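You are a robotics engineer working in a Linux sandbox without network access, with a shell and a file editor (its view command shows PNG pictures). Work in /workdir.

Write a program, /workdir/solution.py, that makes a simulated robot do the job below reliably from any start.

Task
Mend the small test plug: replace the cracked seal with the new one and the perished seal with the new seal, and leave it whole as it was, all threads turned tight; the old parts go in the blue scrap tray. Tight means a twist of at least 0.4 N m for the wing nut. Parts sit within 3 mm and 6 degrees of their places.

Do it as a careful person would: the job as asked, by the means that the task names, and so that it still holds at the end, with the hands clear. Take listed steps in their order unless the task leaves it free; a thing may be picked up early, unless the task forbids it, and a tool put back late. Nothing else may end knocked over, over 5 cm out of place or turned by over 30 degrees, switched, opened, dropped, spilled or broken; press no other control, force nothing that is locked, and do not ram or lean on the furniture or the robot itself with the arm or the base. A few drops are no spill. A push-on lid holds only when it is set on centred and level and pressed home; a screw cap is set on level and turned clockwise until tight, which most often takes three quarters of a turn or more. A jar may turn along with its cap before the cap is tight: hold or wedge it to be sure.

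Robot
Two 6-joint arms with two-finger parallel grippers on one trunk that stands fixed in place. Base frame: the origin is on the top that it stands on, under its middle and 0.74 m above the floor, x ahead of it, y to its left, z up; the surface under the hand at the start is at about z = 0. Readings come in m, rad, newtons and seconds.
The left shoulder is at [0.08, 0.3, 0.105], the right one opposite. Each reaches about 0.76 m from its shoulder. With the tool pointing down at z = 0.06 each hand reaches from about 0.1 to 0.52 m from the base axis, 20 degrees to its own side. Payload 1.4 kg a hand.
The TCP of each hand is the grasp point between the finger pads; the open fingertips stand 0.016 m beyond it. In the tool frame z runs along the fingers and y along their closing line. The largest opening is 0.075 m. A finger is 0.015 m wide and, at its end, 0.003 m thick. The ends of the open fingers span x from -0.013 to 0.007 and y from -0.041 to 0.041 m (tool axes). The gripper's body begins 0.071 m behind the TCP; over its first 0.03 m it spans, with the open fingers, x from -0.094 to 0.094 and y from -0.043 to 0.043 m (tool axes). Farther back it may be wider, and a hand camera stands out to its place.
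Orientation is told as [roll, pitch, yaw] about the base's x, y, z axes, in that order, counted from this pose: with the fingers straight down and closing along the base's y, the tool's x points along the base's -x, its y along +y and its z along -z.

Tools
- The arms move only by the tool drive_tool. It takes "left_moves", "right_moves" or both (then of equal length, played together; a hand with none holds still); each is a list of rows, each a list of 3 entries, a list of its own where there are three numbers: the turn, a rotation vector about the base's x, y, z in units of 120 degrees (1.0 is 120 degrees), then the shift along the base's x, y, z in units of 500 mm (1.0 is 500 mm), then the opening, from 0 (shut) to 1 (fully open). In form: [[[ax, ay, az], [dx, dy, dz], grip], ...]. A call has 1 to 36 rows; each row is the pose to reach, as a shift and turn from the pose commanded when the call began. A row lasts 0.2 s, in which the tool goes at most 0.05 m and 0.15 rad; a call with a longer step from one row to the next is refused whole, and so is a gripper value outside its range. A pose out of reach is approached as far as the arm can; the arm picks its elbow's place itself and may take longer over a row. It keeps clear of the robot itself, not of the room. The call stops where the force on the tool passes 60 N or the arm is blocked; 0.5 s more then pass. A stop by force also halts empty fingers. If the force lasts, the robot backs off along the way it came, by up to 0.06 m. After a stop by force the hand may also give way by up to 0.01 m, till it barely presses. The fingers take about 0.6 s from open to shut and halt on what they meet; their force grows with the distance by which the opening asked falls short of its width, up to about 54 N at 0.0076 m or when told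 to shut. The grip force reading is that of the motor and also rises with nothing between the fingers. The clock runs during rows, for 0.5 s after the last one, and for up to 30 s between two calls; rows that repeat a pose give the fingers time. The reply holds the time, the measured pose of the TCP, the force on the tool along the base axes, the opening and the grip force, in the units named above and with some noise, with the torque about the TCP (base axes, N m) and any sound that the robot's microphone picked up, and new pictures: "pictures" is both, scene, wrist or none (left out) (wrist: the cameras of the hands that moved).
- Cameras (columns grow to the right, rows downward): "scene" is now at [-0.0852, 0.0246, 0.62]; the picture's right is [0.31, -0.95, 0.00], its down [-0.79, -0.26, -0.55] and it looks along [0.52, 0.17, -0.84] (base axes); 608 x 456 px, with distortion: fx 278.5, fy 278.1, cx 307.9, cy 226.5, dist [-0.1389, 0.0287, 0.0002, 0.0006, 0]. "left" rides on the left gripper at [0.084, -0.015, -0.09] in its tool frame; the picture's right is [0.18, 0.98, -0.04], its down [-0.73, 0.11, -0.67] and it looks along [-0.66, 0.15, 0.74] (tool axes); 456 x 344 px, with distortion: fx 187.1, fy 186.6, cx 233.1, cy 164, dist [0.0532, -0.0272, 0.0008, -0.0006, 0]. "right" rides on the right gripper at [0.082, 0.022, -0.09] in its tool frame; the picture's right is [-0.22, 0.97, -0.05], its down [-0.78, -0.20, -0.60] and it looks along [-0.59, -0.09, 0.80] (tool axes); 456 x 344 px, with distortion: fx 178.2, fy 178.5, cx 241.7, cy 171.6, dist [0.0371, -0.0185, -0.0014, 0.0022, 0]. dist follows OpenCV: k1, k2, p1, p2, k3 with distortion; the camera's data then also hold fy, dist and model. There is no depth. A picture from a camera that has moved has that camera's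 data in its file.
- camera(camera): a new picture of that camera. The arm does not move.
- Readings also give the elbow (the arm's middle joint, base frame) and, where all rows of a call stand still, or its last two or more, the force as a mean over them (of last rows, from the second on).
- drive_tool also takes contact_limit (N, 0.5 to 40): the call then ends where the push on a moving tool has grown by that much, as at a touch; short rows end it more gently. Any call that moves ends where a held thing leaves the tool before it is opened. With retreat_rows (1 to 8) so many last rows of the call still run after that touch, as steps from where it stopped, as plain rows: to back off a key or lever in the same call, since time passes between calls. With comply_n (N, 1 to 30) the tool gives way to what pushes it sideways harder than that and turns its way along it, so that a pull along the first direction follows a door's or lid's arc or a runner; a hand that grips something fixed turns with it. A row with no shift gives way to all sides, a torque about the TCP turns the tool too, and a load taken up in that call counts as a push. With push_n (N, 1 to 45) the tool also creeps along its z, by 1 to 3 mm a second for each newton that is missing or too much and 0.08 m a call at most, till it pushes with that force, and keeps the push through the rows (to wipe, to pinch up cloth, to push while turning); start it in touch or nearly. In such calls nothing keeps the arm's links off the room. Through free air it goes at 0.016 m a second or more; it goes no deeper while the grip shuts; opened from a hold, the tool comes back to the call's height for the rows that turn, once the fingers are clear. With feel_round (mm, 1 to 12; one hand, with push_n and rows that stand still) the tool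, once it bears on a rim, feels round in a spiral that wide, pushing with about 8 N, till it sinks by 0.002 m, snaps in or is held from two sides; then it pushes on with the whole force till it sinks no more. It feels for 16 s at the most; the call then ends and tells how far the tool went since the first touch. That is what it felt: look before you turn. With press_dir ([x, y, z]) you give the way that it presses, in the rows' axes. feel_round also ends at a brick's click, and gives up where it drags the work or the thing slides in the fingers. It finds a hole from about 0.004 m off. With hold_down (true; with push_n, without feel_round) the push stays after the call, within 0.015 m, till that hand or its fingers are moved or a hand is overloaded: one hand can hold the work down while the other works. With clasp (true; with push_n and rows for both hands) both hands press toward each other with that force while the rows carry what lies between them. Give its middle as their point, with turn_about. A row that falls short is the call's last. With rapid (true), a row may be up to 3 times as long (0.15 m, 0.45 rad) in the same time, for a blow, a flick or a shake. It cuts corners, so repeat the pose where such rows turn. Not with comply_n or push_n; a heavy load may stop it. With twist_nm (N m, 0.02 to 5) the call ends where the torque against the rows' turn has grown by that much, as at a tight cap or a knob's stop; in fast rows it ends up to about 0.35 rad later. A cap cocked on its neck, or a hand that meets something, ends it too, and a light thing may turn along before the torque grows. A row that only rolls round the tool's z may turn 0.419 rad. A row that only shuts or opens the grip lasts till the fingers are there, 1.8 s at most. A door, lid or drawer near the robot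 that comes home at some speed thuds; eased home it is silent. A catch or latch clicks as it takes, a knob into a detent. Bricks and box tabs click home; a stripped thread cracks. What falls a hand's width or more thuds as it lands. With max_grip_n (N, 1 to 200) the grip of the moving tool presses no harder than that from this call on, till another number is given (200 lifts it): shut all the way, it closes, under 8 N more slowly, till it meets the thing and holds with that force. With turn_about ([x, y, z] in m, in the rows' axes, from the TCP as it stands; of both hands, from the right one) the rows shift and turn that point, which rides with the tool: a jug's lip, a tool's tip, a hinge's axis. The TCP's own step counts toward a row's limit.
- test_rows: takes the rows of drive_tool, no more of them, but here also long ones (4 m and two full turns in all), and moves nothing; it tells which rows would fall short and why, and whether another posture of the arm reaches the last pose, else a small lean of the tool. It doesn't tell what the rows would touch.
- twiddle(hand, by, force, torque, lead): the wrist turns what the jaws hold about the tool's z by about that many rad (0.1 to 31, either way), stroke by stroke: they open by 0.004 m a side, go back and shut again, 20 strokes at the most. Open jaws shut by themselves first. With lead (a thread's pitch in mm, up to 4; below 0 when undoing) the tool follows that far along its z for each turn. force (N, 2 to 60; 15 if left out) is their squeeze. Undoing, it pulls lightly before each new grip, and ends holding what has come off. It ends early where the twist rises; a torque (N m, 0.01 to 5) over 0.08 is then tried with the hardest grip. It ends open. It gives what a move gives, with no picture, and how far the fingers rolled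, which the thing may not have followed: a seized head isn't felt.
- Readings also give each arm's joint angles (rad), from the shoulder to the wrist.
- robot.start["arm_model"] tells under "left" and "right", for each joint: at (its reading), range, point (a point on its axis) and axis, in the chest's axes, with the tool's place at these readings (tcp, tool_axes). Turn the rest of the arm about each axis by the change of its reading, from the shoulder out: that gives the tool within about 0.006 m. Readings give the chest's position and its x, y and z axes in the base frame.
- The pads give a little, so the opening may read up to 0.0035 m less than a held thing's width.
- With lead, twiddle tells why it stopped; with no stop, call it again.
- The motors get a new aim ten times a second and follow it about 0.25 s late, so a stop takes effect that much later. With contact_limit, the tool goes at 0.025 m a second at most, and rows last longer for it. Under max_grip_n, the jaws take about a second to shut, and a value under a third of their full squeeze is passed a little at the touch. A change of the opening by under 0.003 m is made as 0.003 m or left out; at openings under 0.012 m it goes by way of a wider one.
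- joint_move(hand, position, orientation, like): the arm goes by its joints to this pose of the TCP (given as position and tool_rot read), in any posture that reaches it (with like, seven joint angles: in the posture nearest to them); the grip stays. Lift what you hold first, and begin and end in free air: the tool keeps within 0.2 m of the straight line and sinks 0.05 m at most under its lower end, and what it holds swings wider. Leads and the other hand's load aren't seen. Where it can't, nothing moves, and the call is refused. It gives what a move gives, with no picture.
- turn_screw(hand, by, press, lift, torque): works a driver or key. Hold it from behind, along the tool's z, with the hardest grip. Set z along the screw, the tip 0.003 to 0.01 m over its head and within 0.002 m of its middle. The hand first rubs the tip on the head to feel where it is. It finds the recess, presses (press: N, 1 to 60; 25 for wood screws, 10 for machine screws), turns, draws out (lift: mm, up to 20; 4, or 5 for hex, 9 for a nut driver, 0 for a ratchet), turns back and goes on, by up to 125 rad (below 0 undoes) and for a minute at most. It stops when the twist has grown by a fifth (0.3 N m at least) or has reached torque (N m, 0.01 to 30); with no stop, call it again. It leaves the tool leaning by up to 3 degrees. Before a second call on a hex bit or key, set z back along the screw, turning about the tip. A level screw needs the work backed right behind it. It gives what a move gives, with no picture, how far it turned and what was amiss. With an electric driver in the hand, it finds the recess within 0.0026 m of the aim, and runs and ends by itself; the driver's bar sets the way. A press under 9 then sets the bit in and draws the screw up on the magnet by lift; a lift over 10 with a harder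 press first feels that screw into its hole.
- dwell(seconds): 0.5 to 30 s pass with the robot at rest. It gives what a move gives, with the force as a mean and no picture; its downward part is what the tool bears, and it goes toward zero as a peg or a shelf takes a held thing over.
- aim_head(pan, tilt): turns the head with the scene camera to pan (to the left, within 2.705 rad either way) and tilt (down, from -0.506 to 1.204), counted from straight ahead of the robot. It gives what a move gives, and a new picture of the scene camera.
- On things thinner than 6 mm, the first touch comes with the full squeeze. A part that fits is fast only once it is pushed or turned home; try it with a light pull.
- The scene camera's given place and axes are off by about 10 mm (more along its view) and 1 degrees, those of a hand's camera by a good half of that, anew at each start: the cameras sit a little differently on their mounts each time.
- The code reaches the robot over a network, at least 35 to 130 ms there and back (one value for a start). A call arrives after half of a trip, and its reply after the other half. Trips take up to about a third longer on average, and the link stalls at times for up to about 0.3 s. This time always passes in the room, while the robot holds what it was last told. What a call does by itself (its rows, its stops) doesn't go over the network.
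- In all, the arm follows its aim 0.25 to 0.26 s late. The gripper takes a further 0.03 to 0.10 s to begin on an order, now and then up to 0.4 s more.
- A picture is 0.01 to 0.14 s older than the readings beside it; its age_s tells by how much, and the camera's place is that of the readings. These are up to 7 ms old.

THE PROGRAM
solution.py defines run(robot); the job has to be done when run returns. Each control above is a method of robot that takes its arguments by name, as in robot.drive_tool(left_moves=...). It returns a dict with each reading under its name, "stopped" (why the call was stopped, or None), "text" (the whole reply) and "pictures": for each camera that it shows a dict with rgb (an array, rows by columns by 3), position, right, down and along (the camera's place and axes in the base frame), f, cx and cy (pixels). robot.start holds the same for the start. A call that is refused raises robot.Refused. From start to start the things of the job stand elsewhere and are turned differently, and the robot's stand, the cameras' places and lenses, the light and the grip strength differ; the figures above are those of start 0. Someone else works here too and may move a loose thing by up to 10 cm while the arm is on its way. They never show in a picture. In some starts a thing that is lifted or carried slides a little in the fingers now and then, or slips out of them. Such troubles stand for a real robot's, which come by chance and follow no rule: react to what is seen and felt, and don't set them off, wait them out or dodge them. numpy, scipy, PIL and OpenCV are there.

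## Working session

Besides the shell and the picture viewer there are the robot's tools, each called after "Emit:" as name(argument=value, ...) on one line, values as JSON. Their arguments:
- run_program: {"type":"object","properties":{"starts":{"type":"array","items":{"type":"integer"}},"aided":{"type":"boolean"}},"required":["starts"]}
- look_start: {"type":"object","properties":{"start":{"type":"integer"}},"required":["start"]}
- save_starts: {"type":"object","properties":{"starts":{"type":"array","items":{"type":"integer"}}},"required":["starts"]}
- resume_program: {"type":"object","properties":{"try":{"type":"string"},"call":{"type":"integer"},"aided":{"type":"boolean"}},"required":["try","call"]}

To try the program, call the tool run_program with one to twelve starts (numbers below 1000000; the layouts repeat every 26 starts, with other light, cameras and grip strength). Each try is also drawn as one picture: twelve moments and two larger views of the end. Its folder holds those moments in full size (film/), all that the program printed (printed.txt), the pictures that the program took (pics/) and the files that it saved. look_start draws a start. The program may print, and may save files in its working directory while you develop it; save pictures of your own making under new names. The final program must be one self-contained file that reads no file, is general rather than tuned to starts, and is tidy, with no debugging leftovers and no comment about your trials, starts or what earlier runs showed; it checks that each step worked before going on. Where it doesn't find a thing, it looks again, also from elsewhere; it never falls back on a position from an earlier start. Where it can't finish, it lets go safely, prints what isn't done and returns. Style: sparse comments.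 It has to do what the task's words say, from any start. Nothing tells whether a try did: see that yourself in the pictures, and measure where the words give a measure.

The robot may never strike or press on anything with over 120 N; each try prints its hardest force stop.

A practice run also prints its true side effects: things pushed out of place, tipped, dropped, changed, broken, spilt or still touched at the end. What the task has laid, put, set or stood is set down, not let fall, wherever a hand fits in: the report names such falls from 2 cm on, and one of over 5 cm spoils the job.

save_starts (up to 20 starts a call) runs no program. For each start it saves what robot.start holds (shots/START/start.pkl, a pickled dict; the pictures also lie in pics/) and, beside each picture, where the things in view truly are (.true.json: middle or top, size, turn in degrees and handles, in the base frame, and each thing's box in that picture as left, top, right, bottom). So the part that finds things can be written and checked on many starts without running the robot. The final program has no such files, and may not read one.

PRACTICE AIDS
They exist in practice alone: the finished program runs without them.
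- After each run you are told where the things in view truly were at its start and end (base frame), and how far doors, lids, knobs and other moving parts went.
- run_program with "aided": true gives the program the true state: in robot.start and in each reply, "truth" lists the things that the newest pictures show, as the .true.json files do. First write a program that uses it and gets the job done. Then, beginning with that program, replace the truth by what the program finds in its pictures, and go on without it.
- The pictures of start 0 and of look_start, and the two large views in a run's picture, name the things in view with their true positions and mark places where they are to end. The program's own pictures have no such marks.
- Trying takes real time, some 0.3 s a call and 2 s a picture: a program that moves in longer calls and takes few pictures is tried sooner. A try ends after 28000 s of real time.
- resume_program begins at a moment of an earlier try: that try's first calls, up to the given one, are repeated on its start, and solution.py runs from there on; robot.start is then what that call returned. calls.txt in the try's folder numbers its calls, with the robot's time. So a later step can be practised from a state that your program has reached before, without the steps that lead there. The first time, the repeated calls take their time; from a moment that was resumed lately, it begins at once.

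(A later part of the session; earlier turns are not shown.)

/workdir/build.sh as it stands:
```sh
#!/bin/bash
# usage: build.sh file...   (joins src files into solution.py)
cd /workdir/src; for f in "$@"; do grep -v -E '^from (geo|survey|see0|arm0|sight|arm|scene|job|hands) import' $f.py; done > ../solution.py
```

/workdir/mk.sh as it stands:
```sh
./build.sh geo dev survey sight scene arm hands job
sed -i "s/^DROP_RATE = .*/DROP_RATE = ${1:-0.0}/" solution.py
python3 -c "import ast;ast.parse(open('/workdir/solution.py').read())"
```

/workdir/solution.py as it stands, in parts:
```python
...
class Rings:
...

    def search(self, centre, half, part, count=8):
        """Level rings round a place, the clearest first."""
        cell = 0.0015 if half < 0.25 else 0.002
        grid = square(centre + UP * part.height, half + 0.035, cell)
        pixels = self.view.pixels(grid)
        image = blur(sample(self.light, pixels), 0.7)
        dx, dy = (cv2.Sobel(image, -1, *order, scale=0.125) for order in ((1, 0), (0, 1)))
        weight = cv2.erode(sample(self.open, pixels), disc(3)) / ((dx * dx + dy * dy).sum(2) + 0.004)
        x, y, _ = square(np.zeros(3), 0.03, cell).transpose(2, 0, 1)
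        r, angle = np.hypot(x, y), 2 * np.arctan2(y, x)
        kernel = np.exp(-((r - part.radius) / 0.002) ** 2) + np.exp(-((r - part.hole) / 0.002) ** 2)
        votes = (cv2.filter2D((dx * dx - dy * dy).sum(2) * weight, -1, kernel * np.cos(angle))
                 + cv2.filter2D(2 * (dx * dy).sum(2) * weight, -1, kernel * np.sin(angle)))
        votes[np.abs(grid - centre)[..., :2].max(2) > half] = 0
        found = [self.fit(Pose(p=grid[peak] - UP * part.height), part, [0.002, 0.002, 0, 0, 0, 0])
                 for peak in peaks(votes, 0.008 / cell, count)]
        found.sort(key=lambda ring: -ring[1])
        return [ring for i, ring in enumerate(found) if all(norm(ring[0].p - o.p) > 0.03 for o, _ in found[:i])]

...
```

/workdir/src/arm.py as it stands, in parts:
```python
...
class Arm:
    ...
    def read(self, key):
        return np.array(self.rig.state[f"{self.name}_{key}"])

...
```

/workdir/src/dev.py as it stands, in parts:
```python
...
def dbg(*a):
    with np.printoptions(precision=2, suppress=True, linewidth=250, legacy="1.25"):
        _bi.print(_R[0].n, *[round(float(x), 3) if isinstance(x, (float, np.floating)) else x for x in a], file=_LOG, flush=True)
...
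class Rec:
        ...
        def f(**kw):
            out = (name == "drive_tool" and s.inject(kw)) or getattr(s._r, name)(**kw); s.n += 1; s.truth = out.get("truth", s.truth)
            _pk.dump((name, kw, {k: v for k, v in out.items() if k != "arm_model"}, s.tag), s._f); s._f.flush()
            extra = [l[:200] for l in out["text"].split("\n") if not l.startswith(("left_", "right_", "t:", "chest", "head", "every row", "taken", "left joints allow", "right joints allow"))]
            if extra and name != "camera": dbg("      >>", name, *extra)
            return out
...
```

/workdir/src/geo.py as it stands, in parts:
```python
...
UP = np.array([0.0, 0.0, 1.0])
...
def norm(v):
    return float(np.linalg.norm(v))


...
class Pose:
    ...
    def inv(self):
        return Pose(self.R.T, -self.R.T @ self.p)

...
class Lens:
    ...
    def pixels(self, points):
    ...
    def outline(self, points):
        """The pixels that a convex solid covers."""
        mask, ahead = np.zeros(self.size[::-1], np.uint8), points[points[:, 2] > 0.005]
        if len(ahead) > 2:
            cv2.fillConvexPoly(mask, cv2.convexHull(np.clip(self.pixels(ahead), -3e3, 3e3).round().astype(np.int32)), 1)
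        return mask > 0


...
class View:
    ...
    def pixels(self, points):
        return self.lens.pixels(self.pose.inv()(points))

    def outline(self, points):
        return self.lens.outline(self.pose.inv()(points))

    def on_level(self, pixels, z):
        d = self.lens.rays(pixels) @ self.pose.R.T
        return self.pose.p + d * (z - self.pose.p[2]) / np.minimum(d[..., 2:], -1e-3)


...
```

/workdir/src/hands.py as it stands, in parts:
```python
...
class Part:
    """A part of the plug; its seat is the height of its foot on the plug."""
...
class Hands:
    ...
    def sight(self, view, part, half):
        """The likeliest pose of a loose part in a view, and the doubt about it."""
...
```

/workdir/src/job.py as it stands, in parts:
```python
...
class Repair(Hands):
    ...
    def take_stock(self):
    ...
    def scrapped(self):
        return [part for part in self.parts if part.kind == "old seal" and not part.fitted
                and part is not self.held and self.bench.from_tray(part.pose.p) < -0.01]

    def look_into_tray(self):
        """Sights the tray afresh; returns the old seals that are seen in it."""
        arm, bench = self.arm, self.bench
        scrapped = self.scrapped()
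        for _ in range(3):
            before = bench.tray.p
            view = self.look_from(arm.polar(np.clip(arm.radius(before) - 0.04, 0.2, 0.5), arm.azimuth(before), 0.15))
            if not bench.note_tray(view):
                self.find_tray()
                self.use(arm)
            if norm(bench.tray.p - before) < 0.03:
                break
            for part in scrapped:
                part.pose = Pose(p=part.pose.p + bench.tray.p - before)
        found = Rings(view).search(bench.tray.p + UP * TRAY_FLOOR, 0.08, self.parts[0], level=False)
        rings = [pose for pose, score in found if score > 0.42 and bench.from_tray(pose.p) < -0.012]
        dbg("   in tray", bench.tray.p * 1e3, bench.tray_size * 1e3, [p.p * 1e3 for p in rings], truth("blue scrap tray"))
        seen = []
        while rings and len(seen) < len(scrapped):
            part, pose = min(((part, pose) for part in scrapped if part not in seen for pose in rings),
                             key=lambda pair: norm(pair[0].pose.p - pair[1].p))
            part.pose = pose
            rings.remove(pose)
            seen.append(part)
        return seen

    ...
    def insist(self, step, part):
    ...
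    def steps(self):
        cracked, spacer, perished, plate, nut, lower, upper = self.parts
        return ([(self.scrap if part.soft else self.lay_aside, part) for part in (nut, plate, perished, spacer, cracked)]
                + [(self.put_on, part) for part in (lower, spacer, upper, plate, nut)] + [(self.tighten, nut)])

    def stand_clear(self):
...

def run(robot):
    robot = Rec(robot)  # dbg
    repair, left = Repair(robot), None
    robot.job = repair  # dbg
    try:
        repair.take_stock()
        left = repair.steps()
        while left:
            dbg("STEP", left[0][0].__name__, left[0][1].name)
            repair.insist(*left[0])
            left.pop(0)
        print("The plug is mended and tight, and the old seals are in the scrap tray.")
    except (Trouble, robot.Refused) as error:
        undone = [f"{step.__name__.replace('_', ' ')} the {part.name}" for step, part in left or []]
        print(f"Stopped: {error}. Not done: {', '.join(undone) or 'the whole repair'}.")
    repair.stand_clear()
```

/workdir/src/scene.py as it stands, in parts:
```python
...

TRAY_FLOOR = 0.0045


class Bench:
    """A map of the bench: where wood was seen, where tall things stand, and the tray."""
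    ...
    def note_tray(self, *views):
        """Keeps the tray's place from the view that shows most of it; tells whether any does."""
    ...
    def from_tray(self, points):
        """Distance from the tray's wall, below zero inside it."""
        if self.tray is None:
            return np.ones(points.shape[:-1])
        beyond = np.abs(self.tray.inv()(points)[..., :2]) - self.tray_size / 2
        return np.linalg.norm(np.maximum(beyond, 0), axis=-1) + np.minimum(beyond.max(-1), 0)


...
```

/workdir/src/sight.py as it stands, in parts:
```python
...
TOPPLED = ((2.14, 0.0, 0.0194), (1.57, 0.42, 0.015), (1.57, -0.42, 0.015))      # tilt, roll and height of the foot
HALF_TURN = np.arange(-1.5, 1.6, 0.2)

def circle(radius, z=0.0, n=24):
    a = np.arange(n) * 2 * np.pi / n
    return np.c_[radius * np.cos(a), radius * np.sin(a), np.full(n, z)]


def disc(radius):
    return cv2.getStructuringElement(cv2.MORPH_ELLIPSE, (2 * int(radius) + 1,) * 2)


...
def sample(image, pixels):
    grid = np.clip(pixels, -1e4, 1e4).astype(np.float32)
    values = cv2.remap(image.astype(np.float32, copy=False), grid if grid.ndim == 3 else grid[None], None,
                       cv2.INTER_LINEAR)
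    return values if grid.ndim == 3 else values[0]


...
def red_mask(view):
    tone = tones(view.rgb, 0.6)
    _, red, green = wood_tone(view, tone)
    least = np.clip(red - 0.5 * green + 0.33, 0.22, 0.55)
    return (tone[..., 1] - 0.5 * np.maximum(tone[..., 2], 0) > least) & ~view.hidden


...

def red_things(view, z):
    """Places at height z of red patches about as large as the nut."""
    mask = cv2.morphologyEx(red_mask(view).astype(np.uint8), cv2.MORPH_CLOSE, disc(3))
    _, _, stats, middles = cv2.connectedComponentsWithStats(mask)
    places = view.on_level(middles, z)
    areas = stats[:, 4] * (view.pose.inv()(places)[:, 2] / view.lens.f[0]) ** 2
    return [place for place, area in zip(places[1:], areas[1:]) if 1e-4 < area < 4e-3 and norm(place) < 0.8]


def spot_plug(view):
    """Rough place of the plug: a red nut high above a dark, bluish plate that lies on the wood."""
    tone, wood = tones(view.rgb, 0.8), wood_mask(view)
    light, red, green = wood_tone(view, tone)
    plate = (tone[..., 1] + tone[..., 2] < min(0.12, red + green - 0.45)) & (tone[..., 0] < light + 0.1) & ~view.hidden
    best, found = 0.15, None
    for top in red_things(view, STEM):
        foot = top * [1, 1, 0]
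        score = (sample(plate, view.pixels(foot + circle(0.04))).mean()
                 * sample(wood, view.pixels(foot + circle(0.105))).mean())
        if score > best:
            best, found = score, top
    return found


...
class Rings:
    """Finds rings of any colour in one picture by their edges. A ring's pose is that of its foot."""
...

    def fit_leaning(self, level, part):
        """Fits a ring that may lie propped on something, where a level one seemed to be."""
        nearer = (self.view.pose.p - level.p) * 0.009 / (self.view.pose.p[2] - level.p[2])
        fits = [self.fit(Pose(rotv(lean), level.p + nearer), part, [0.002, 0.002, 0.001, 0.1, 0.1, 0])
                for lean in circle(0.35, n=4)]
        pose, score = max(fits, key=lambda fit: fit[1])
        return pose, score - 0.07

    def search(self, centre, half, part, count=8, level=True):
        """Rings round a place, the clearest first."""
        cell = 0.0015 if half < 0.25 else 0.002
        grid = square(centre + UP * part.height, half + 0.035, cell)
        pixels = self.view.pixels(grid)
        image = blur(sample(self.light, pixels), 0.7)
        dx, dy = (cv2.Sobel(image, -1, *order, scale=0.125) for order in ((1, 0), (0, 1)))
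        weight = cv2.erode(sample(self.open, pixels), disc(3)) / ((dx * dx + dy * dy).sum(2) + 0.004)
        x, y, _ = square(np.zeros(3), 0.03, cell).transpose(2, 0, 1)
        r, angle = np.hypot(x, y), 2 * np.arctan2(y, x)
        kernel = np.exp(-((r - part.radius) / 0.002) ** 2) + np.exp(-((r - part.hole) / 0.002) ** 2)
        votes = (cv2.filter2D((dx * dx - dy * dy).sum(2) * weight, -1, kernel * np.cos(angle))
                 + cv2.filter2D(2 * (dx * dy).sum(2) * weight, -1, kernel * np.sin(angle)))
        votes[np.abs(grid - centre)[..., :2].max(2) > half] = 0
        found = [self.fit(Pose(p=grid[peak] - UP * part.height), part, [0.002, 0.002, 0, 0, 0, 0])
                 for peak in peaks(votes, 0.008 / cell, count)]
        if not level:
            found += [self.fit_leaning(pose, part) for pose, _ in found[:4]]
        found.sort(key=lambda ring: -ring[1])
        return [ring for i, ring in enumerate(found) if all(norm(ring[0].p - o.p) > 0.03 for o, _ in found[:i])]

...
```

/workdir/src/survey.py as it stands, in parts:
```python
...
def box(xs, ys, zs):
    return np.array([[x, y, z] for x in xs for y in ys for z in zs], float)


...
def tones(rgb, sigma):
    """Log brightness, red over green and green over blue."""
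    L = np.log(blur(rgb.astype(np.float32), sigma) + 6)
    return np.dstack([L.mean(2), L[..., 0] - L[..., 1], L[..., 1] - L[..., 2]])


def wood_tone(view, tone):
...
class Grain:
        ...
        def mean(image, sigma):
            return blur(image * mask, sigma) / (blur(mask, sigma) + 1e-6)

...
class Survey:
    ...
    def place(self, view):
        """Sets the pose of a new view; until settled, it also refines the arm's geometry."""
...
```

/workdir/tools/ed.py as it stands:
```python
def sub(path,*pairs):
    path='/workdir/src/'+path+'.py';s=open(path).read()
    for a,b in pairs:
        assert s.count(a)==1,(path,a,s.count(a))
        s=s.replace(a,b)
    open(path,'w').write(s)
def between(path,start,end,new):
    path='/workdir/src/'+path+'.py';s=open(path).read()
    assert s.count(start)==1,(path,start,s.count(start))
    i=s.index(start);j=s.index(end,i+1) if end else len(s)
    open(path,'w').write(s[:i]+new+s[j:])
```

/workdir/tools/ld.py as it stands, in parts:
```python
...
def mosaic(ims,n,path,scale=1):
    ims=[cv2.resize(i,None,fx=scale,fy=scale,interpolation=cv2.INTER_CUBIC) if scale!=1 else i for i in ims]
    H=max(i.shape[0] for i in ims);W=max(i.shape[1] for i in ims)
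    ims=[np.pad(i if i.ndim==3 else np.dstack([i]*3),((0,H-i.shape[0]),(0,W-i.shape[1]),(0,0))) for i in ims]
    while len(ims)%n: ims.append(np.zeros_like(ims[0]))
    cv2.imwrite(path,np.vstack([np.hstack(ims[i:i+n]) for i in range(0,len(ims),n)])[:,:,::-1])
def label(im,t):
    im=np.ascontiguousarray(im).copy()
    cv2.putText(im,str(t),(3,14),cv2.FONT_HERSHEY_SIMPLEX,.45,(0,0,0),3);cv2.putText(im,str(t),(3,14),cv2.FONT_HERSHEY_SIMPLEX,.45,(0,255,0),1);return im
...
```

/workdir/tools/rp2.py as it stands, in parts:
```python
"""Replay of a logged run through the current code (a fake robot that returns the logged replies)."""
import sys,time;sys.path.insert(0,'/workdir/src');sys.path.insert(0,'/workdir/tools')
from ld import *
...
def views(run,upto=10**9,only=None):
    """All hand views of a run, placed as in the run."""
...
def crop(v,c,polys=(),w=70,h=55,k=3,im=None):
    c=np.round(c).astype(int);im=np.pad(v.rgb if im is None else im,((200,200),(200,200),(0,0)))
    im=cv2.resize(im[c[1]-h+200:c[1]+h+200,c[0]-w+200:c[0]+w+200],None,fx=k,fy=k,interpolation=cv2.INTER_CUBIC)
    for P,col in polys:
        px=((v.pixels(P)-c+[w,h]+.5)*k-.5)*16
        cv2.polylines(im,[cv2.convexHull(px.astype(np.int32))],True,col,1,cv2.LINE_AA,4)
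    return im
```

View /workdir/view/a.png

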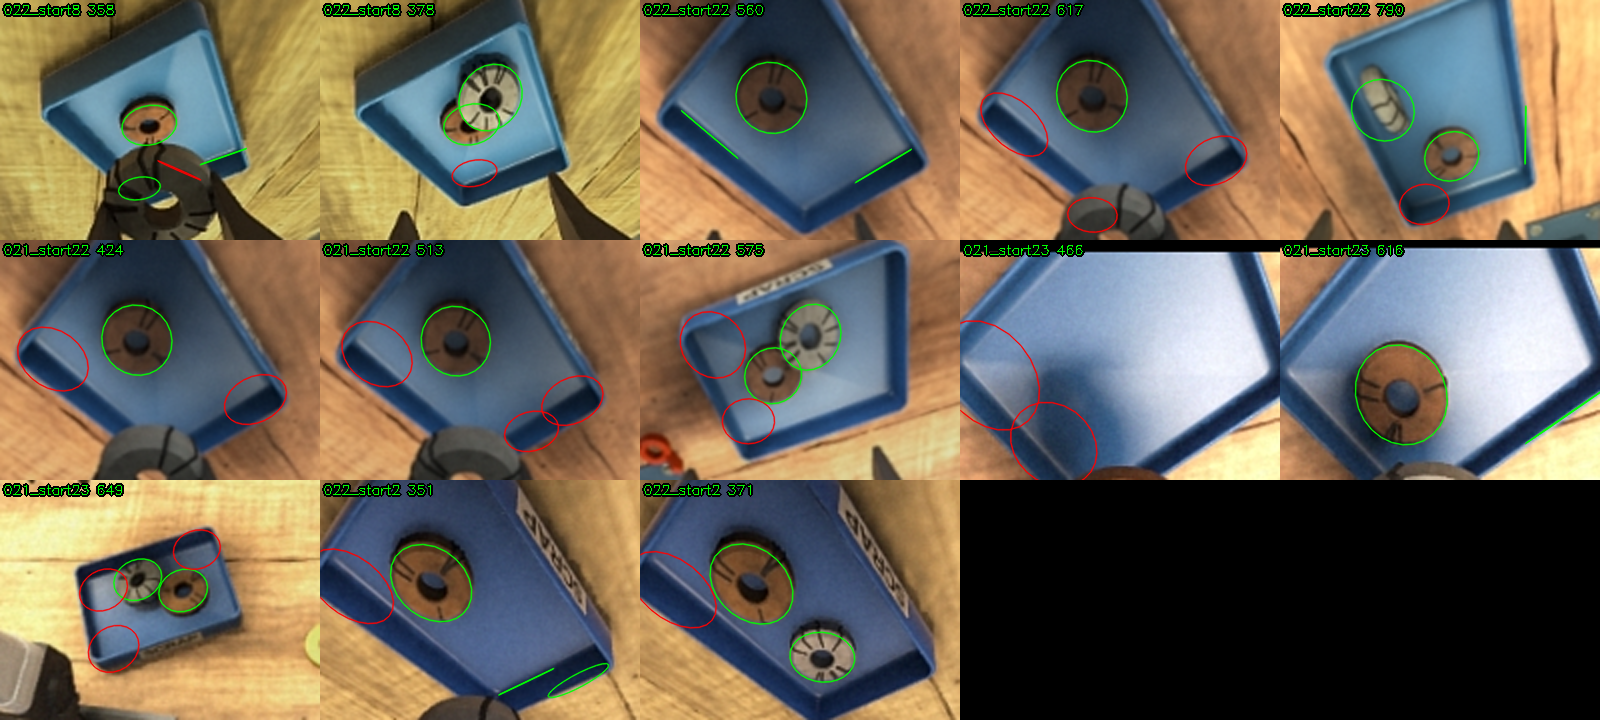

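```bash
cd /workdir && cat > /tmp/e.py <<'E'
import sys;sys.path.insert(0,'/workdir/tools')
from ed import *
between('sight','    def fit_leaning(self','    def search(self','')
sub('sight',('''    def search(self, centre, half, part, count=8, level=True):
        """Rings round a place, the clearest first."""''','''    def search(self, centre, half, part, count=8):
        """Level rings round a place, the clearest first."""'''),
('''        if not level:
            found += [self.fit_leaning(pose, part) for pose, _ in found[:4]]
''',''))
open('/workdir/src/sight.py','a').write('''

def seals_in_tray(view, tray, size, seal):
    """Places of the seals in the tray: level rings, and patches of a ring's size that aren't blue."""
    tone = tones(view.rgb, 0.8)
    foreign = view.outline(tray(box((-0.5, 0.5), (-0.5, 0.5), (1,)) * [*size - 0.016, 0.03])) & ~view.hidden
    foreign &= (tone[..., 1:].sum(2) > 0.3 * wood_tone(view, tone)[1:].sum() - 0.38) & (view.rgb[..., 2] < 230)
    found = [pose for pose, score in Rings(view).search(tray.p + UP * TRAY_FLOOR, 0.07, seal)
             if score > 0.6 - 0.2 * sample(foreign, view.pixels(pose(circle(0.7 * seal.radius, seal.height)))).mean()]
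    for pose in found:
        foreign &= ~view.outline(pose(np.vstack([circle(1.1 * seal.radius, z) for z in (0.0, seal.height)])))
    patches = things(view, cv2.morphologyEx(foreign.astype(np.uint8), cv2.MORPH_OPEN, disc(2)), 0.02, 5e-4)
    return found + [Pose(p=np.r_[place[:2], TRAY_FLOOR]) for place in patches]
''')
between('sight','def red_things(view, z):','def spot_plug','''def things(view, mask, z, least):
    """Places at height z of the patches in a mask that are as large as a part."""
    _, _, stats, middles = cv2.connectedComponentsWithStats(mask)
    places = view.on_level(middles, z)
    areas = stats[:, 4] * (view.pose.inv()(places)[:, 2] / view.lens.f[0]) ** 2
    return [place for place, area in zip(places[1:], areas[1:]) if least < area < 4e-3 and norm(place) < 0.85]


def red_things(view, z):
    return things(view, cv2.morphologyEx(red_mask(view).astype(np.uint8), cv2.MORPH_CLOSE, disc(3)), z, 1e-4)


''')
sub('scene',('TRAY_FLOOR = 0.0045\n\n\n',''))
sub('sight',('HALF_TURN = ','TRAY_FLOOR = 0.0045\nHALF_TURN = '))
sub('job',('''        found = Rings(view).search(bench.tray.p + UP * TRAY_FLOOR, 0.08, self.parts[0], level=False)
        rings = [pose for pose, score in found if score > 0.42 and bench.from_tray(pose.p) < -0.012]
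''','''        rings = seals_in_tray(view, bench.tray, bench.tray_size, self.parts[0])
'''),('self.bench.from_tray(part.pose.p) < -0.01]','self.bench.from_tray(part.pose.p) < 0]'))
between('job','def run(robot):',None,'''def run(robot):
    robot = Rec(robot)  # dbg
    repair, left = Repair(robot), None
    robot.job = repair  # dbg
    try:
        repair.take_stock()
        left = repair.steps()
        for step, part in list(left):
            dbg("STEP", step.__name__, part.name)
            try:
                repair.insist(step, part)
                left.remove((step, part))
            except Trouble as error:
                if step != repair.scrap or part.fitted or repair.held:
                    raise
                print(f"Going on, though {error}.")
    except (Trouble, robot.Refused) as error:
        print(f"Stopped: {error}.")
    repair.stand_clear()
    if left == []:
        print("The plug is mended and tight, and the old seals are in the scrap tray.")
    else:
        undone = [f"{step.__name__.replace('_', ' ')} the {part.name}" for step, part in left or []]
        print(f"Not done: {', '.join(undone) or 'the whole repair'}.")
''')
E
python3 /tmp/e.py; cat > /tmp/a.py <<'E'
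import sys;sys.path.insert(0,'tools')
from rp2 import *
import re,time,os
from multiprocessing import Pool
def one(a):
    run,last,k=a;ims=[]
    T=open(f'runs/{run}/trace.txt').read().split('\n')
    scale=float([l for l in T if ' stock ' in l][0].split()[3])
    ns=[int(l.split()[0]) for l in T if 'in tray' in l and int(l.split()[0])<=last]
    ns=ns[1:2]+ns[-1:]
    if k: ns=ns[:1]+sorted({int(l.split()[0]) for l in T if 'sight cracked' in l and int(l.split()[0])<=last})[-1:]
    L,S,V=views(run,max(ns),ns);del L
    for n in ns:
        v=V[n];b=Bench();b.plug=np.array([0,0,.1])
        if not b.note_tray(v): continue
        part=Part('a','old seal',0,scale)
        F=seals_in_tray(v,b.tray,b.tray_size,part)
        ims.append(label(crop(v,v.pixels(b.tray.p),[(p(circle(part.radius,part.height)),(0,255,0)) for p in F],w=80,h=60,k=1.5),f'{run} {n}: {len(F)}'))
    return ims
jobs=[('022_start8',380,0),('022_start22',790,1),('021_start22',640,1),('021_start23',700,1)]+[(r,9999,0) for r in sorted(os.listdir('runs')) if r[:3] in('018','019') and r!='019_start18']
with Pool(2) as P: ims=sum(P.map(one,jobs),[])
mosaic(ims,8,'view/a.png')
E
python3 /tmp/a.py
```

```text
(no output)
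```

View /workdir/view/a.png

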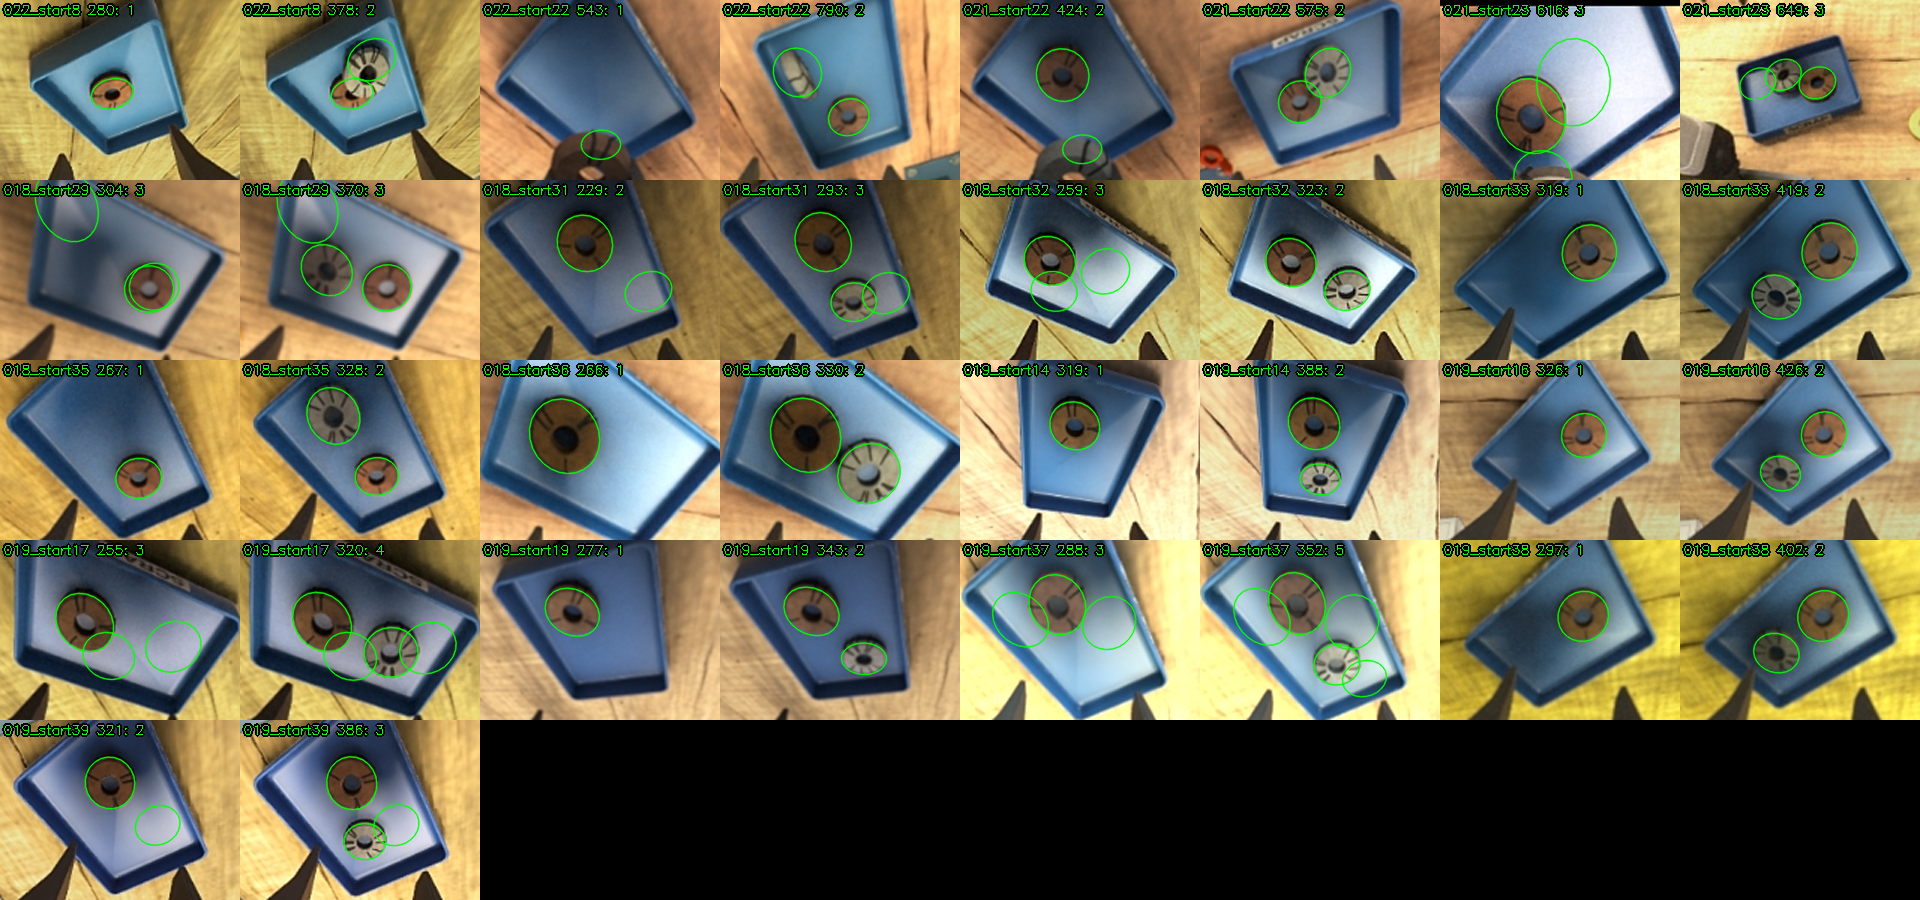

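```bash
cd /workdir && cat > /tmp/e.py <<'E'
import sys;sys.path.insert(0,'/workdir/tools')
from ed import *
between('sight','def seals_in_tray(',None,'''def seals_in_tray(view, tray, size, seal):
    """Places of the seals in the tray: level rings, and cracked patches that aren't blue."""
    rings = Rings(view)
    foreign = view.outline(tray(box((-0.5, 0.5), (-0.5, 0.5), (1,)) * [*size - 0.016, 0.03])) & ~view.hidden
    foreign &= rings.tone[..., 1:].sum(2) > 0.3 * rings.wood[1:].sum() - 0.38
    found = [pose for pose, score in rings.search(tray.p + UP * TRAY_FLOOR, 0.07, seal)
             if score > 0.6 - 0.16 * sample(foreign, view.pixels(pose(circle(0.017, seal.height)))).mean()]
    for pose in found:
        foreign &= ~view.outline(pose(np.vstack([circle(1.2 * seal.radius, z) for z in (0.0, seal.height)])))
    cracks = (foreign & (np.hypot(*rings.slopes).mean(2) > 0.05)).astype(np.uint8)
    patches = cv2.morphologyEx(cv2.morphologyEx(cracks, cv2.MORPH_CLOSE, disc(4)), cv2.MORPH_OPEN, disc(3))
    return found + [Pose(p=np.r_[place[:2], TRAY_FLOOR]) for place in things(view, patches, 0.02, 5e-4)]
''')
E
python3 /tmp/e.py; python3 /tmp/a.py
```

```text
(no output)
```

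View /workdir/view/a.png

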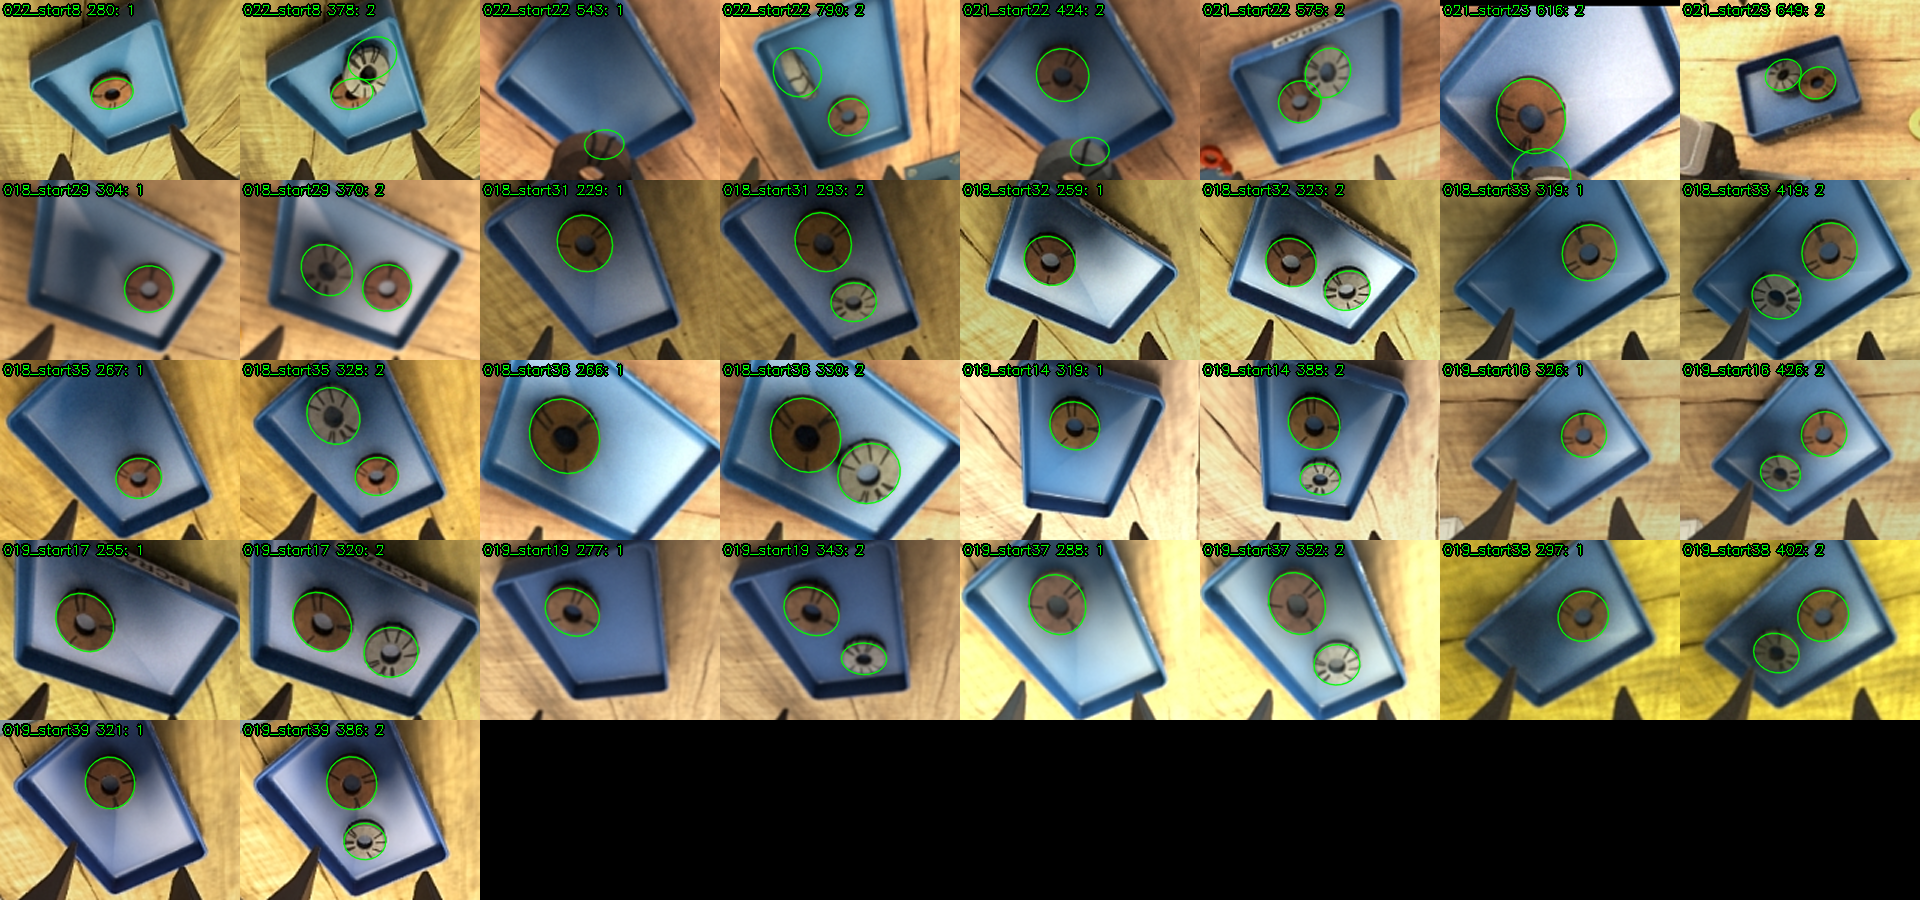

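```bash
cd /workdir && bash mk.sh && grep -n "^DROP_RATE" solution.py; df -h /workdir | tail -1; du -sh runs
```

```text
170:DROP_RATE = 0.0
/dev/vda        252G  7.2G   75G   9% /
4.7G	runs
```

Emit:
run_program(starts=[60,48,46,54,44,49,50,51], aided=true)

```text
start 60: the program ran to its end; ended at 3073 s after 3140 calls; force stops 0; side effects: none; picture: runs/023_start60/film.png
truly, at the start (base frame, m): new seal middle [0.119, 0.059, 0.005]; yellow spacer middle [0.344, -0.061, 0.07], turned -175.0 degrees; new seal middle [0.343, 0.052, 0.005]; pressure plate middle [0.344, -0.061, 0.091], turned -175.0 degrees; wing nut middle [0.344, -0.061, 0.111], turned -175.0 degrees; cracked seal middle [0.344, -0.061, 0.06]; perished seal middle [0.344, -0.061, 0.081]; blue scrap tray inside top [0.583, 0.009, 0.003], turned -140.0 degrees; leaflet middle [0.377, -0.35, 0.124], turned -174.0 degrees; test plug body middle [0.344, -0.061, 0.07], turned -175.0 degrees; blue scrap tray middle [0.583, 0.009, 0.014], turned -140.0 degrees
truly, at the end (base frame, m): new seal middle [0.344, -0.061, 0.081]; yellow spacer middle [0.344, -0.061, 0.07], turned -129.0 degrees; new seal middle [0.344, -0.062, 0.06]; pressure plate middle [0.344, -0.061, 0.091], turned -165.0 degrees; wing nut middle [0.344, -0.061, 0.111], turned -168.0 degrees; cracked seal middle [0.573, -0.014, 0.021]; perished seal middle [0.574, -0.017, 0.009]; blue scrap tray inside top [0.585, 0.009, 0.003], turned -140.0 degrees; leaflet middle [0.377, -0.35, 0.124], turned -174.0 degrees; test plug body middle [0.344, -0.061, 0.07], turned -177.0 degrees
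Going on, though the cracked seal can't be gripped.
Not done: scrap the cracked seal.

start 48: the program ran to its end; ended at 1187 s after 937 calls; force stops 0; side effects: none; picture: runs/023_start48/film.png
truly, at the start (base frame, m): new seal middle [0.288, -0.132, 0.0]; yellow spacer middle [0.388, -0.072, 0.068], turned -85.0 degrees; new seal middle [0.488, -0.142, 0.0]; pressure plate middle [0.388, -0.072, 0.089], turned -85.0 degrees; wing nut middle [0.388, -0.072, 0.109], turned -85.0 degrees; cracked seal middle [0.389, -0.072, 0.057]; perished seal middle [0.389, -0.072, 0.078]; blue scrap tray inside top [0.275, 0.121, -0.001], turned -84.0 degrees; test plug body middle [0.388, -0.072, 0.067], turned -85.0 degrees; blue scrap tray middle [0.275, 0.121, 0.01], turned -84.0 degrees; leaflet middle [0.61, 0.073, 0.121], turned -86.0 degrees
truly, at the end (base frame, m): new seal middle [0.388, -0.072, 0.057]; yellow spacer middle [0.388, -0.073, 0.068], turned -63.0 degrees; new seal middle [0.387, -0.073, 0.078]; pressure plate middle [0.388, -0.072, 0.089], turned -61.0 degrees; wing nut middle [0.388, -0.072, 0.109], turned -99.0 degrees; cracked seal middle [0.278, 0.09, 0.005]; perished seal middle [0.264, 0.153, 0.005]; blue scrap tray inside top [0.275, 0.122, -0.001], turned -84.0 degrees; blue scrap tray middle [0.275, 0.122, 0.01], turned -84.0 degrees; test plug body middle [0.388, -0.072, 0.067], turned -87.0 degrees; leaflet middle [0.61, 0.073, 0.121], turned -86.0 degrees
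The plug is mended and tight, and the old seals are in the scrap tray.

start 46: the program ran to its end; ended at 1051 s after 841 calls; force stops 0; side effects: none; picture: runs/023_start46/film.png
truly, at the start (base frame, m): new seal middle [0.347, -0.214, -0.002]; yellow spacer middle [0.34, -0.037, 0.074], turned -44.0 degrees; new seal middle [0.454, -0.064, -0.002]; pressure plate middle [0.34, -0.037, 0.098], turned -44.0 degrees; wing nut middle [0.34, -0.037, 0.12], turned -44.0 degrees; cracked seal middle [0.34, -0.036, 0.062]; perished seal middle [0.34, -0.036, 0.086]; blue scrap tray inside top [0.258, 0.166, -0.005], turned -34.0 degrees; blue scrap tray middle [0.258, 0.166, 0.005], turned -34.0 degrees; test plug body middle [0.34, -0.037, 0.073], turned -44.0 degrees; leaflet middle [0.573, 0.175, 0.133], turned -45.0 degrees
truly, at the end (base frame, m): new seal middle [0.34, -0.038, 0.062]; yellow spacer middle [0.34, -0.037, 0.074], turned -38.0 degrees; new seal middle [0.338, -0.036, 0.086]; pressure plate middle [0.34, -0.037, 0.098], turned -40.0 degrees; wing nut middle [0.34, -0.037, 0.12], turned -117.0 degrees; cracked seal middle [0.287, 0.148, 0.002]; perished seal middle [0.232, 0.183, 0.002]; blue scrap tray inside top [0.258, 0.166, -0.005], turned -34.0 degrees; blue scrap tray middle [0.258, 0.166, 0.005], turned -34.0 degrees; test plug body middle [0.34, -0.037, 0.073], turned -47.0 degrees; leaflet middle [0.573, 0.175, 0.133], turned -45.0 degrees
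The plug is mended and tight, and the old seals are in the scrap tray.

start 54: the program ran to its end; ended at 1057 s after 784 calls; force stops 0; side effects: none; picture: runs/023_start54/film.png
truly, at the start (base frame, m): new seal middle [0.265, 0.261, 0.003]; yellow spacer middle [0.383, 0.119, 0.07], turned -131.0 degrees; new seal middle [0.142, 0.155, 0.003]; pressure plate middle [0.383, 0.119, 0.092], turned -131.0 degrees; wing nut middle [0.383, 0.119, 0.112], turned -131.0 degrees; cracked seal middle [0.383, 0.119, 0.06]; perished seal middle [0.383, 0.119, 0.081]; blue scrap tray inside top [0.617, 0.311, 0.001], turned -125.0 degrees; test plug body middle [0.383, 0.119, 0.07], turned -131.0 degrees; blue scrap tray middle [0.617, 0.311, 0.013], turned -125.0 degrees; leaflet middle [0.554, -0.038, 0.121], turned -127.0 degrees
truly, at the end (base frame, m): new seal middle [0.383, 0.117, 0.06]; yellow spacer middle [0.383, 0.119, 0.07], turned -117.0 degrees; new seal middle [0.383, 0.118, 0.081]; pressure plate middle [0.383, 0.119, 0.092], turned -101.0 degrees; wing nut middle [0.383, 0.119, 0.112], turned -171.0 degrees; cracked seal middle [0.641, 0.343, 0.007]; perished seal middle [0.605, 0.294, 0.007]; blue scrap tray inside top [0.617, 0.311, 0.001], turned -125.0 degrees; test plug body middle [0.383, 0.119, 0.07], turned -133.0 degrees; blue scrap tray middle [0.617, 0.311, 0.013], turned -125.0 degrees; leaflet middle [0.554, -0.038, 0.121], turned -127.0 degrees
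The plug is mended and tight, and the old seals are in the scrap tray.

start 44: the program ran to its end; ended at 1030 s after 848 calls; force stops 0; side effects: none; picture: runs/023_start44/film.png
truly, at the start (base frame, m): new seal middle [0.299, -0.01, -0.002]; yellow spacer middle [0.392, 0.216, 0.067], turned -139.0 degrees; new seal middle [0.34, 0.066, -0.002]; pressure plate middle [0.392, 0.216, 0.089], turned -139.0 degrees; wing nut middle [0.392, 0.216, 0.109], turned -139.0 degrees; cracked seal middle [0.392, 0.216, 0.056]; perished seal middle [0.392, 0.216, 0.077]; blue scrap tray inside top [0.56, 0.314, -0.004], turned -162.0 degrees; test plug body middle [0.392, 0.216, 0.066], turned -139.0 degrees; blue scrap tray middle [0.56, 0.314, 0.007], turned -162.0 degrees; leaflet middle [0.619, 0.02, 0.127], turned -145.0 degrees
truly, at the end (base frame, m): new seal middle [0.392, 0.217, 0.056]; yellow spacer middle [0.392, 0.216, 0.067], turned -77.0 degrees; new seal middle [0.392, 0.217, 0.078]; pressure plate middle [0.392, 0.217, 0.089], turned -95.0 degrees; wing nut middle [0.392, 0.216, 0.109], turned 167.0 degrees; cracked seal middle [0.605, 0.304, 0.002]; perished seal middle [0.533, 0.305, 0.002]; blue scrap tray inside top [0.56, 0.314, -0.004], turned -162.0 degrees; test plug body middle [0.392, 0.216, 0.066], turned -142.0 degrees; blue scrap tray middle [0.56, 0.314, 0.007], turned -162.0 degrees
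The plug is mended and tight, and the old seals are in the scrap tray.

start 49: the program ran to its end; ended at 1249 s after 1024 calls; force stops 0; side effects: none; picture: runs/023_start49/film.png
truly, at the start (base frame, m): new seal middle [0.262, -0.148, 0.001]; yellow spacer middle [0.315, -0.018, 0.077], turned -83.0 degrees; new seal middle [0.269, -0.267, 0.001]; pressure plate middle [0.315, -0.018, 0.101], turned -83.0 degrees; wing nut middle [0.315, -0.018, 0.124], turned -83.0 degrees; cracked seal middle [0.316, -0.017, 0.065]; perished seal middle [0.316, -0.017, 0.089]; blue scrap tray inside top [0.228, 0.238, -0.002], turned -63.0 degrees; blue scrap tray middle [0.228, 0.238, 0.009], turned -63.0 degrees; test plug body middle [0.315, -0.018, 0.076], turned -83.0 degrees; leaflet middle [0.585, 0.019, 0.125], turned -91.0 degrees
truly, at the end (base frame, m): new seal middle [0.313, -0.019, 0.09]; yellow spacer middle [0.315, -0.018, 0.078], turned -59.0 degrees; new seal middle [0.316, -0.018, 0.065]; pressure plate middle [0.315, -0.018, 0.102], turned -67.0 degrees; wing nut middle [0.316, -0.018, 0.124], turned 21.0 degrees; cracked seal middle [0.212, 0.269, 0.005]; perished seal middle [0.234, 0.205, 0.005]; blue scrap tray inside top [0.228, 0.238, -0.002], turned -63.0 degrees; blue scrap tray middle [0.228, 0.238, 0.009], turned -63.0 degrees; test plug body middle [0.316, -0.018, 0.076], turned -85.0 degrees; leaflet middle [0.585, 0.019, 0.125], turned -91.0 degrees
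The plug is mended and tight, and the old seals are in the scrap tray.

start 50: the program ran to its end; ended at 1007 s after 809 calls; force stops 0; side effects: none; picture: runs/023_start50/film.png
truly, at the start (base frame, m): new seal middle [0.14, 0.182, 0.005]; yellow spacer middle [0.246, 0.186, 0.073], turned -134.0 degrees; new seal middle [0.192, 0.057, 0.005]; pressure plate middle [0.246, 0.186, 0.095], turned -134.0 degrees; wing nut middle [0.246, 0.186, 0.115], turned -134.0 degrees; cracked seal middle [0.246, 0.186, 0.062]; perished seal middle [0.246, 0.186, 0.084]; blue scrap tray inside top [0.465, 0.39, 0.003], turned -134.0 degrees; blue scrap tray middle [0.465, 0.39, 0.014], turned -134.0 degrees; test plug body middle [0.246, 0.186, 0.072], turned -134.0 degrees; leaflet middle [0.373, -0.077, 0.129], turned -142.0 degrees
truly, at the end (base frame, m): new seal middle [0.247, 0.186, 0.062]; yellow spacer middle [0.245, 0.186, 0.073], turned -99.0 degrees; new seal middle [0.246, 0.186, 0.084]; pressure plate middle [0.245, 0.186, 0.095], turned -87.0 degrees; wing nut middle [0.245, 0.186, 0.115], turned -72.0 degrees; cracked seal middle [0.487, 0.411, 0.009]; perished seal middle [0.439, 0.365, 0.009]; test plug body middle [0.245, 0.186, 0.072], turned -135.0 degrees; leaflet middle [0.373, -0.077, 0.129], turned -142.0 degrees; blue scrap tray middle [0.466, 0.39, 0.014], turned -134.0 degrees
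The plug is mended and tight, and the old seals are in the scrap tray.

start 51: the program ran to its end; ended at 1014 s after 784 calls; force stops 0; side effects: none; picture: runs/023_start51/film.png
truly, at the start (base frame, m): new seal middle [0.248, 0.249, 0.003]; yellow spacer middle [0.401, 0.169, 0.071], turned -142.0 degrees; new seal middle [0.323, 0.096, 0.003]; pressure plate middle [0.401, 0.169, 0.093], turned -142.0 degrees; wing nut middle [0.401, 0.169, 0.113], turned -142.0 degrees; cracked seal middle [0.401, 0.169, 0.06]; perished seal middle [0.401, 0.169, 0.082]; blue scrap tray inside top [0.547, 0.371, 0.001], turned -157.0 degrees; test plug body middle [0.401, 0.169, 0.07], turned -142.0 degrees; blue scrap tray middle [0.547, 0.371, 0.012], turned -157.0 degrees; leaflet middle [0.628, 0.021, 0.138], turned -142.0 degrees
truly, at the end (base frame, m): new seal middle [0.399, 0.168, 0.06]; yellow spacer middle [0.4, 0.168, 0.071], turned -113.0 degrees; new seal middle [0.399, 0.168, 0.082]; pressure plate middle [0.401, 0.168, 0.093], turned -108.0 degrees; wing nut middle [0.401, 0.168, 0.113], turned 180.0 degrees; cracked seal middle [0.58, 0.364, 0.007]; perished seal middle [0.513, 0.358, 0.007]; blue scrap tray inside top [0.547, 0.371, 0.001], turned -157.0 degrees; test plug body middle [0.401, 0.168, 0.07], turned -143.0 degrees; blue scrap tray middle [0.547, 0.371, 0.012], turned -157.0 degrees
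The plug is mended and tight, and the old seals are in the scrap tray.
```

```bash
cd /workdir; n=$(grep -m1 "STEP scrap perished" runs/023_start60/trace.txt | cut -d' ' -f1); awk '!/sight/ || ($NF<0.5)' runs/023_start60/trace.txt | awk -v a=$n '$1>=a && $1<=a+330' | grep -v -E "   bore|   held|   nut|test_rows|closed|spot|follows|left the tool" | sed 's/  */ /g' | cut -c1-150 | head -50
```

```text
232 sight pressure plate [ 275.75 -169.5 0. ] 0.63 plate 1.0 -0.248
232 STEP scrap perished seal
237 on stem perished seal [0.62 0.46 0.54 0.41] 0 old seal [-0.6 -0.82]
258 in tray [595.07 20.86 0. ] [161.13 120.25] [] [([0.583, 0.009, 0.014], -140.0, 0)]
259 tray [-33. 0. 6.] 0.0 1.252 0.154
276 in tray [593.8 20.06 0. ] [161.5 120.62] [array([580.05, -5.94, 4.5 ])] [([0.583, 0.009, 0.014], -140.0, 0)]
276 STEP lay_aside yellow spacer
281 on stem yellow spacer [0.6 0.44 0.51 0.35] 0 new seal [-0.98 0.23]
308 sight yellow spacer [247.5 27.25 0. ] 0.719 new seal 0.896 -0.119
308 STEP scrap cracked seal
313 on stem cracked seal [0.55 0.4 0.47 0.33] 0 old seal [-1.57 -0.3 ]
330 SLID cracked seal [-4.33 -0.06 -8.52] [-0. -0. -0.]
334 in tray [596.57 22.94 0. ] [161.5 120.62] [array([579.82, -6.06, 4.5 ])] [([0.583, 0.009, 0.014], -140.0, 0)]
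335 tray [-31.82 -10.44 18.03] 0.0 3.032 0.154
353 in tray [597.7 20.85 0. ] [162.63 120.62] [array([593.95, -1.4 , 4.5 ])] [([0.585, 0.009, 0.014], -140.0, 0)]
353 SLIPPED the cracked seal isn't seen in the tray [([0.573, -0.014, 0.021], None, None)]
359 on stem cracked seal [0.37 0.53 0.35 0.3 ] 1 plate [-0.15 0. ]
372 on stem cracked seal [0.38 0.55 0.34 0.32] 1 plate [-0.07 0.45]
384 on stem cracked seal [0.41 0.53 0.34 0.29] 1 plate [-0.22 -0.07]
395 sight cracked seal [ 998.07 -106.81 4.5 ] 0.612 old seal 0.547 0.43
395 sight cracked seal [559.32 -7.31 4.5 ] 0.533 new seal 0.0 0.401
395 sight cracked seal [700.07 41.44 4.5 ] 0.484 new seal 0.375 0.47
395 sight cracked seal [590.82 -55.31 4.5 ] 0.464 plate 0.331 0.436
403 sight cracked seal [688.32 54.94 4.5 ] 0.55 plate 0.232 0.41
403 sight cracked seal [559.07 -63.81 4.5 ] 0.478 new seal 0.5 0.375
441 align 1.2 5.0 2.5 20.398
441 survey left [0.31 0.19 0. ] [-3.48 1.12 0.29 0.42 -0.15 -0.14 -0. -0.02 0.32 -1.89 0.22 1.69 0.13 -0.12 -0.76] [0, 159, 281, 430, 381, 388, 614, 3
445 sight cracked seal [601.82 -81.56 4.5 ] 0.566 plate 0.279 0.325
445 sight cracked seal [541.82 53.44 4.5 ] 0.518 plate 0.248 0.399
445 sight cracked seal [656.57 -27.56 4.5 ] 0.517 plate 0.197 0.425
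445 sight cracked seal [509.32 20.19 4.5 ] 0.502 new seal 0.428 0.374
449 sight cracked seal [961.82 284.44 4.5 ] 0.62 old seal 0.639 0.48
449 sight cracked seal [603.32 -77.06 4.5 ] 0.565 new seal 0.525 0.257
453 sight cracked seal [554.32 2.44 4.5 ] 0.502 plate 0.246 0.38
457 sight cracked seal [1007.32 -231.56 4.5 ] 0.601 old seal 1.0 0.483
457 sight cracked seal [1000.82 -184.31 4.5 ] 0.587 old seal 1.0 0.476
461 sight cracked seal [594.57 -82.56 4.5 ] 0.528 plate 0.167 0.416
461 sight cracked seal [690.32 3.94 4.5 ] 0.515 plate 0.089 0.491
461 sight cracked seal [541.07 49.69 4.5 ] 0.494 plate 0.325 0.41
461 sight cracked seal [561.32 74.94 4.5 ] 0.486 old seal 0.333 0.303
461 sight cracked seal [597.82 99.94 4.5 ] 0.47 new seal 0.5 0.432
461 sight cracked seal [508.82 23.44 4.5 ] 0.454 new seal 0.475 0.434
466 pick cracked seal right [603.32 -77.06 4.5 ] 1.103 0.57 -0.0
469 pick cracked seal right [603.32 -77.06 4.5 ] 1.103 0.57 -0.0
485 sight cracked seal [706.57 42.44 0. ] 0.527 new seal 0.244 0.474
485 sight cracked seal [604.07 -52.56 0. ] 0.455 plate 0.096 0.493
493 sight cracked seal [1011.82 -221.56 0. ] 0.556 old seal 0.911 0.499
493 sight cracked seal [697.32 60.94 0. ] 0.542 plate 0.25 0.459
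493 sight cracked seal [556.32 -63.81 0. ] 0.429 new seal 0.583 0.436
499 sight cracked seal [608.82 -88.06 0. ] 0.577 plate 0.259 0.25
```

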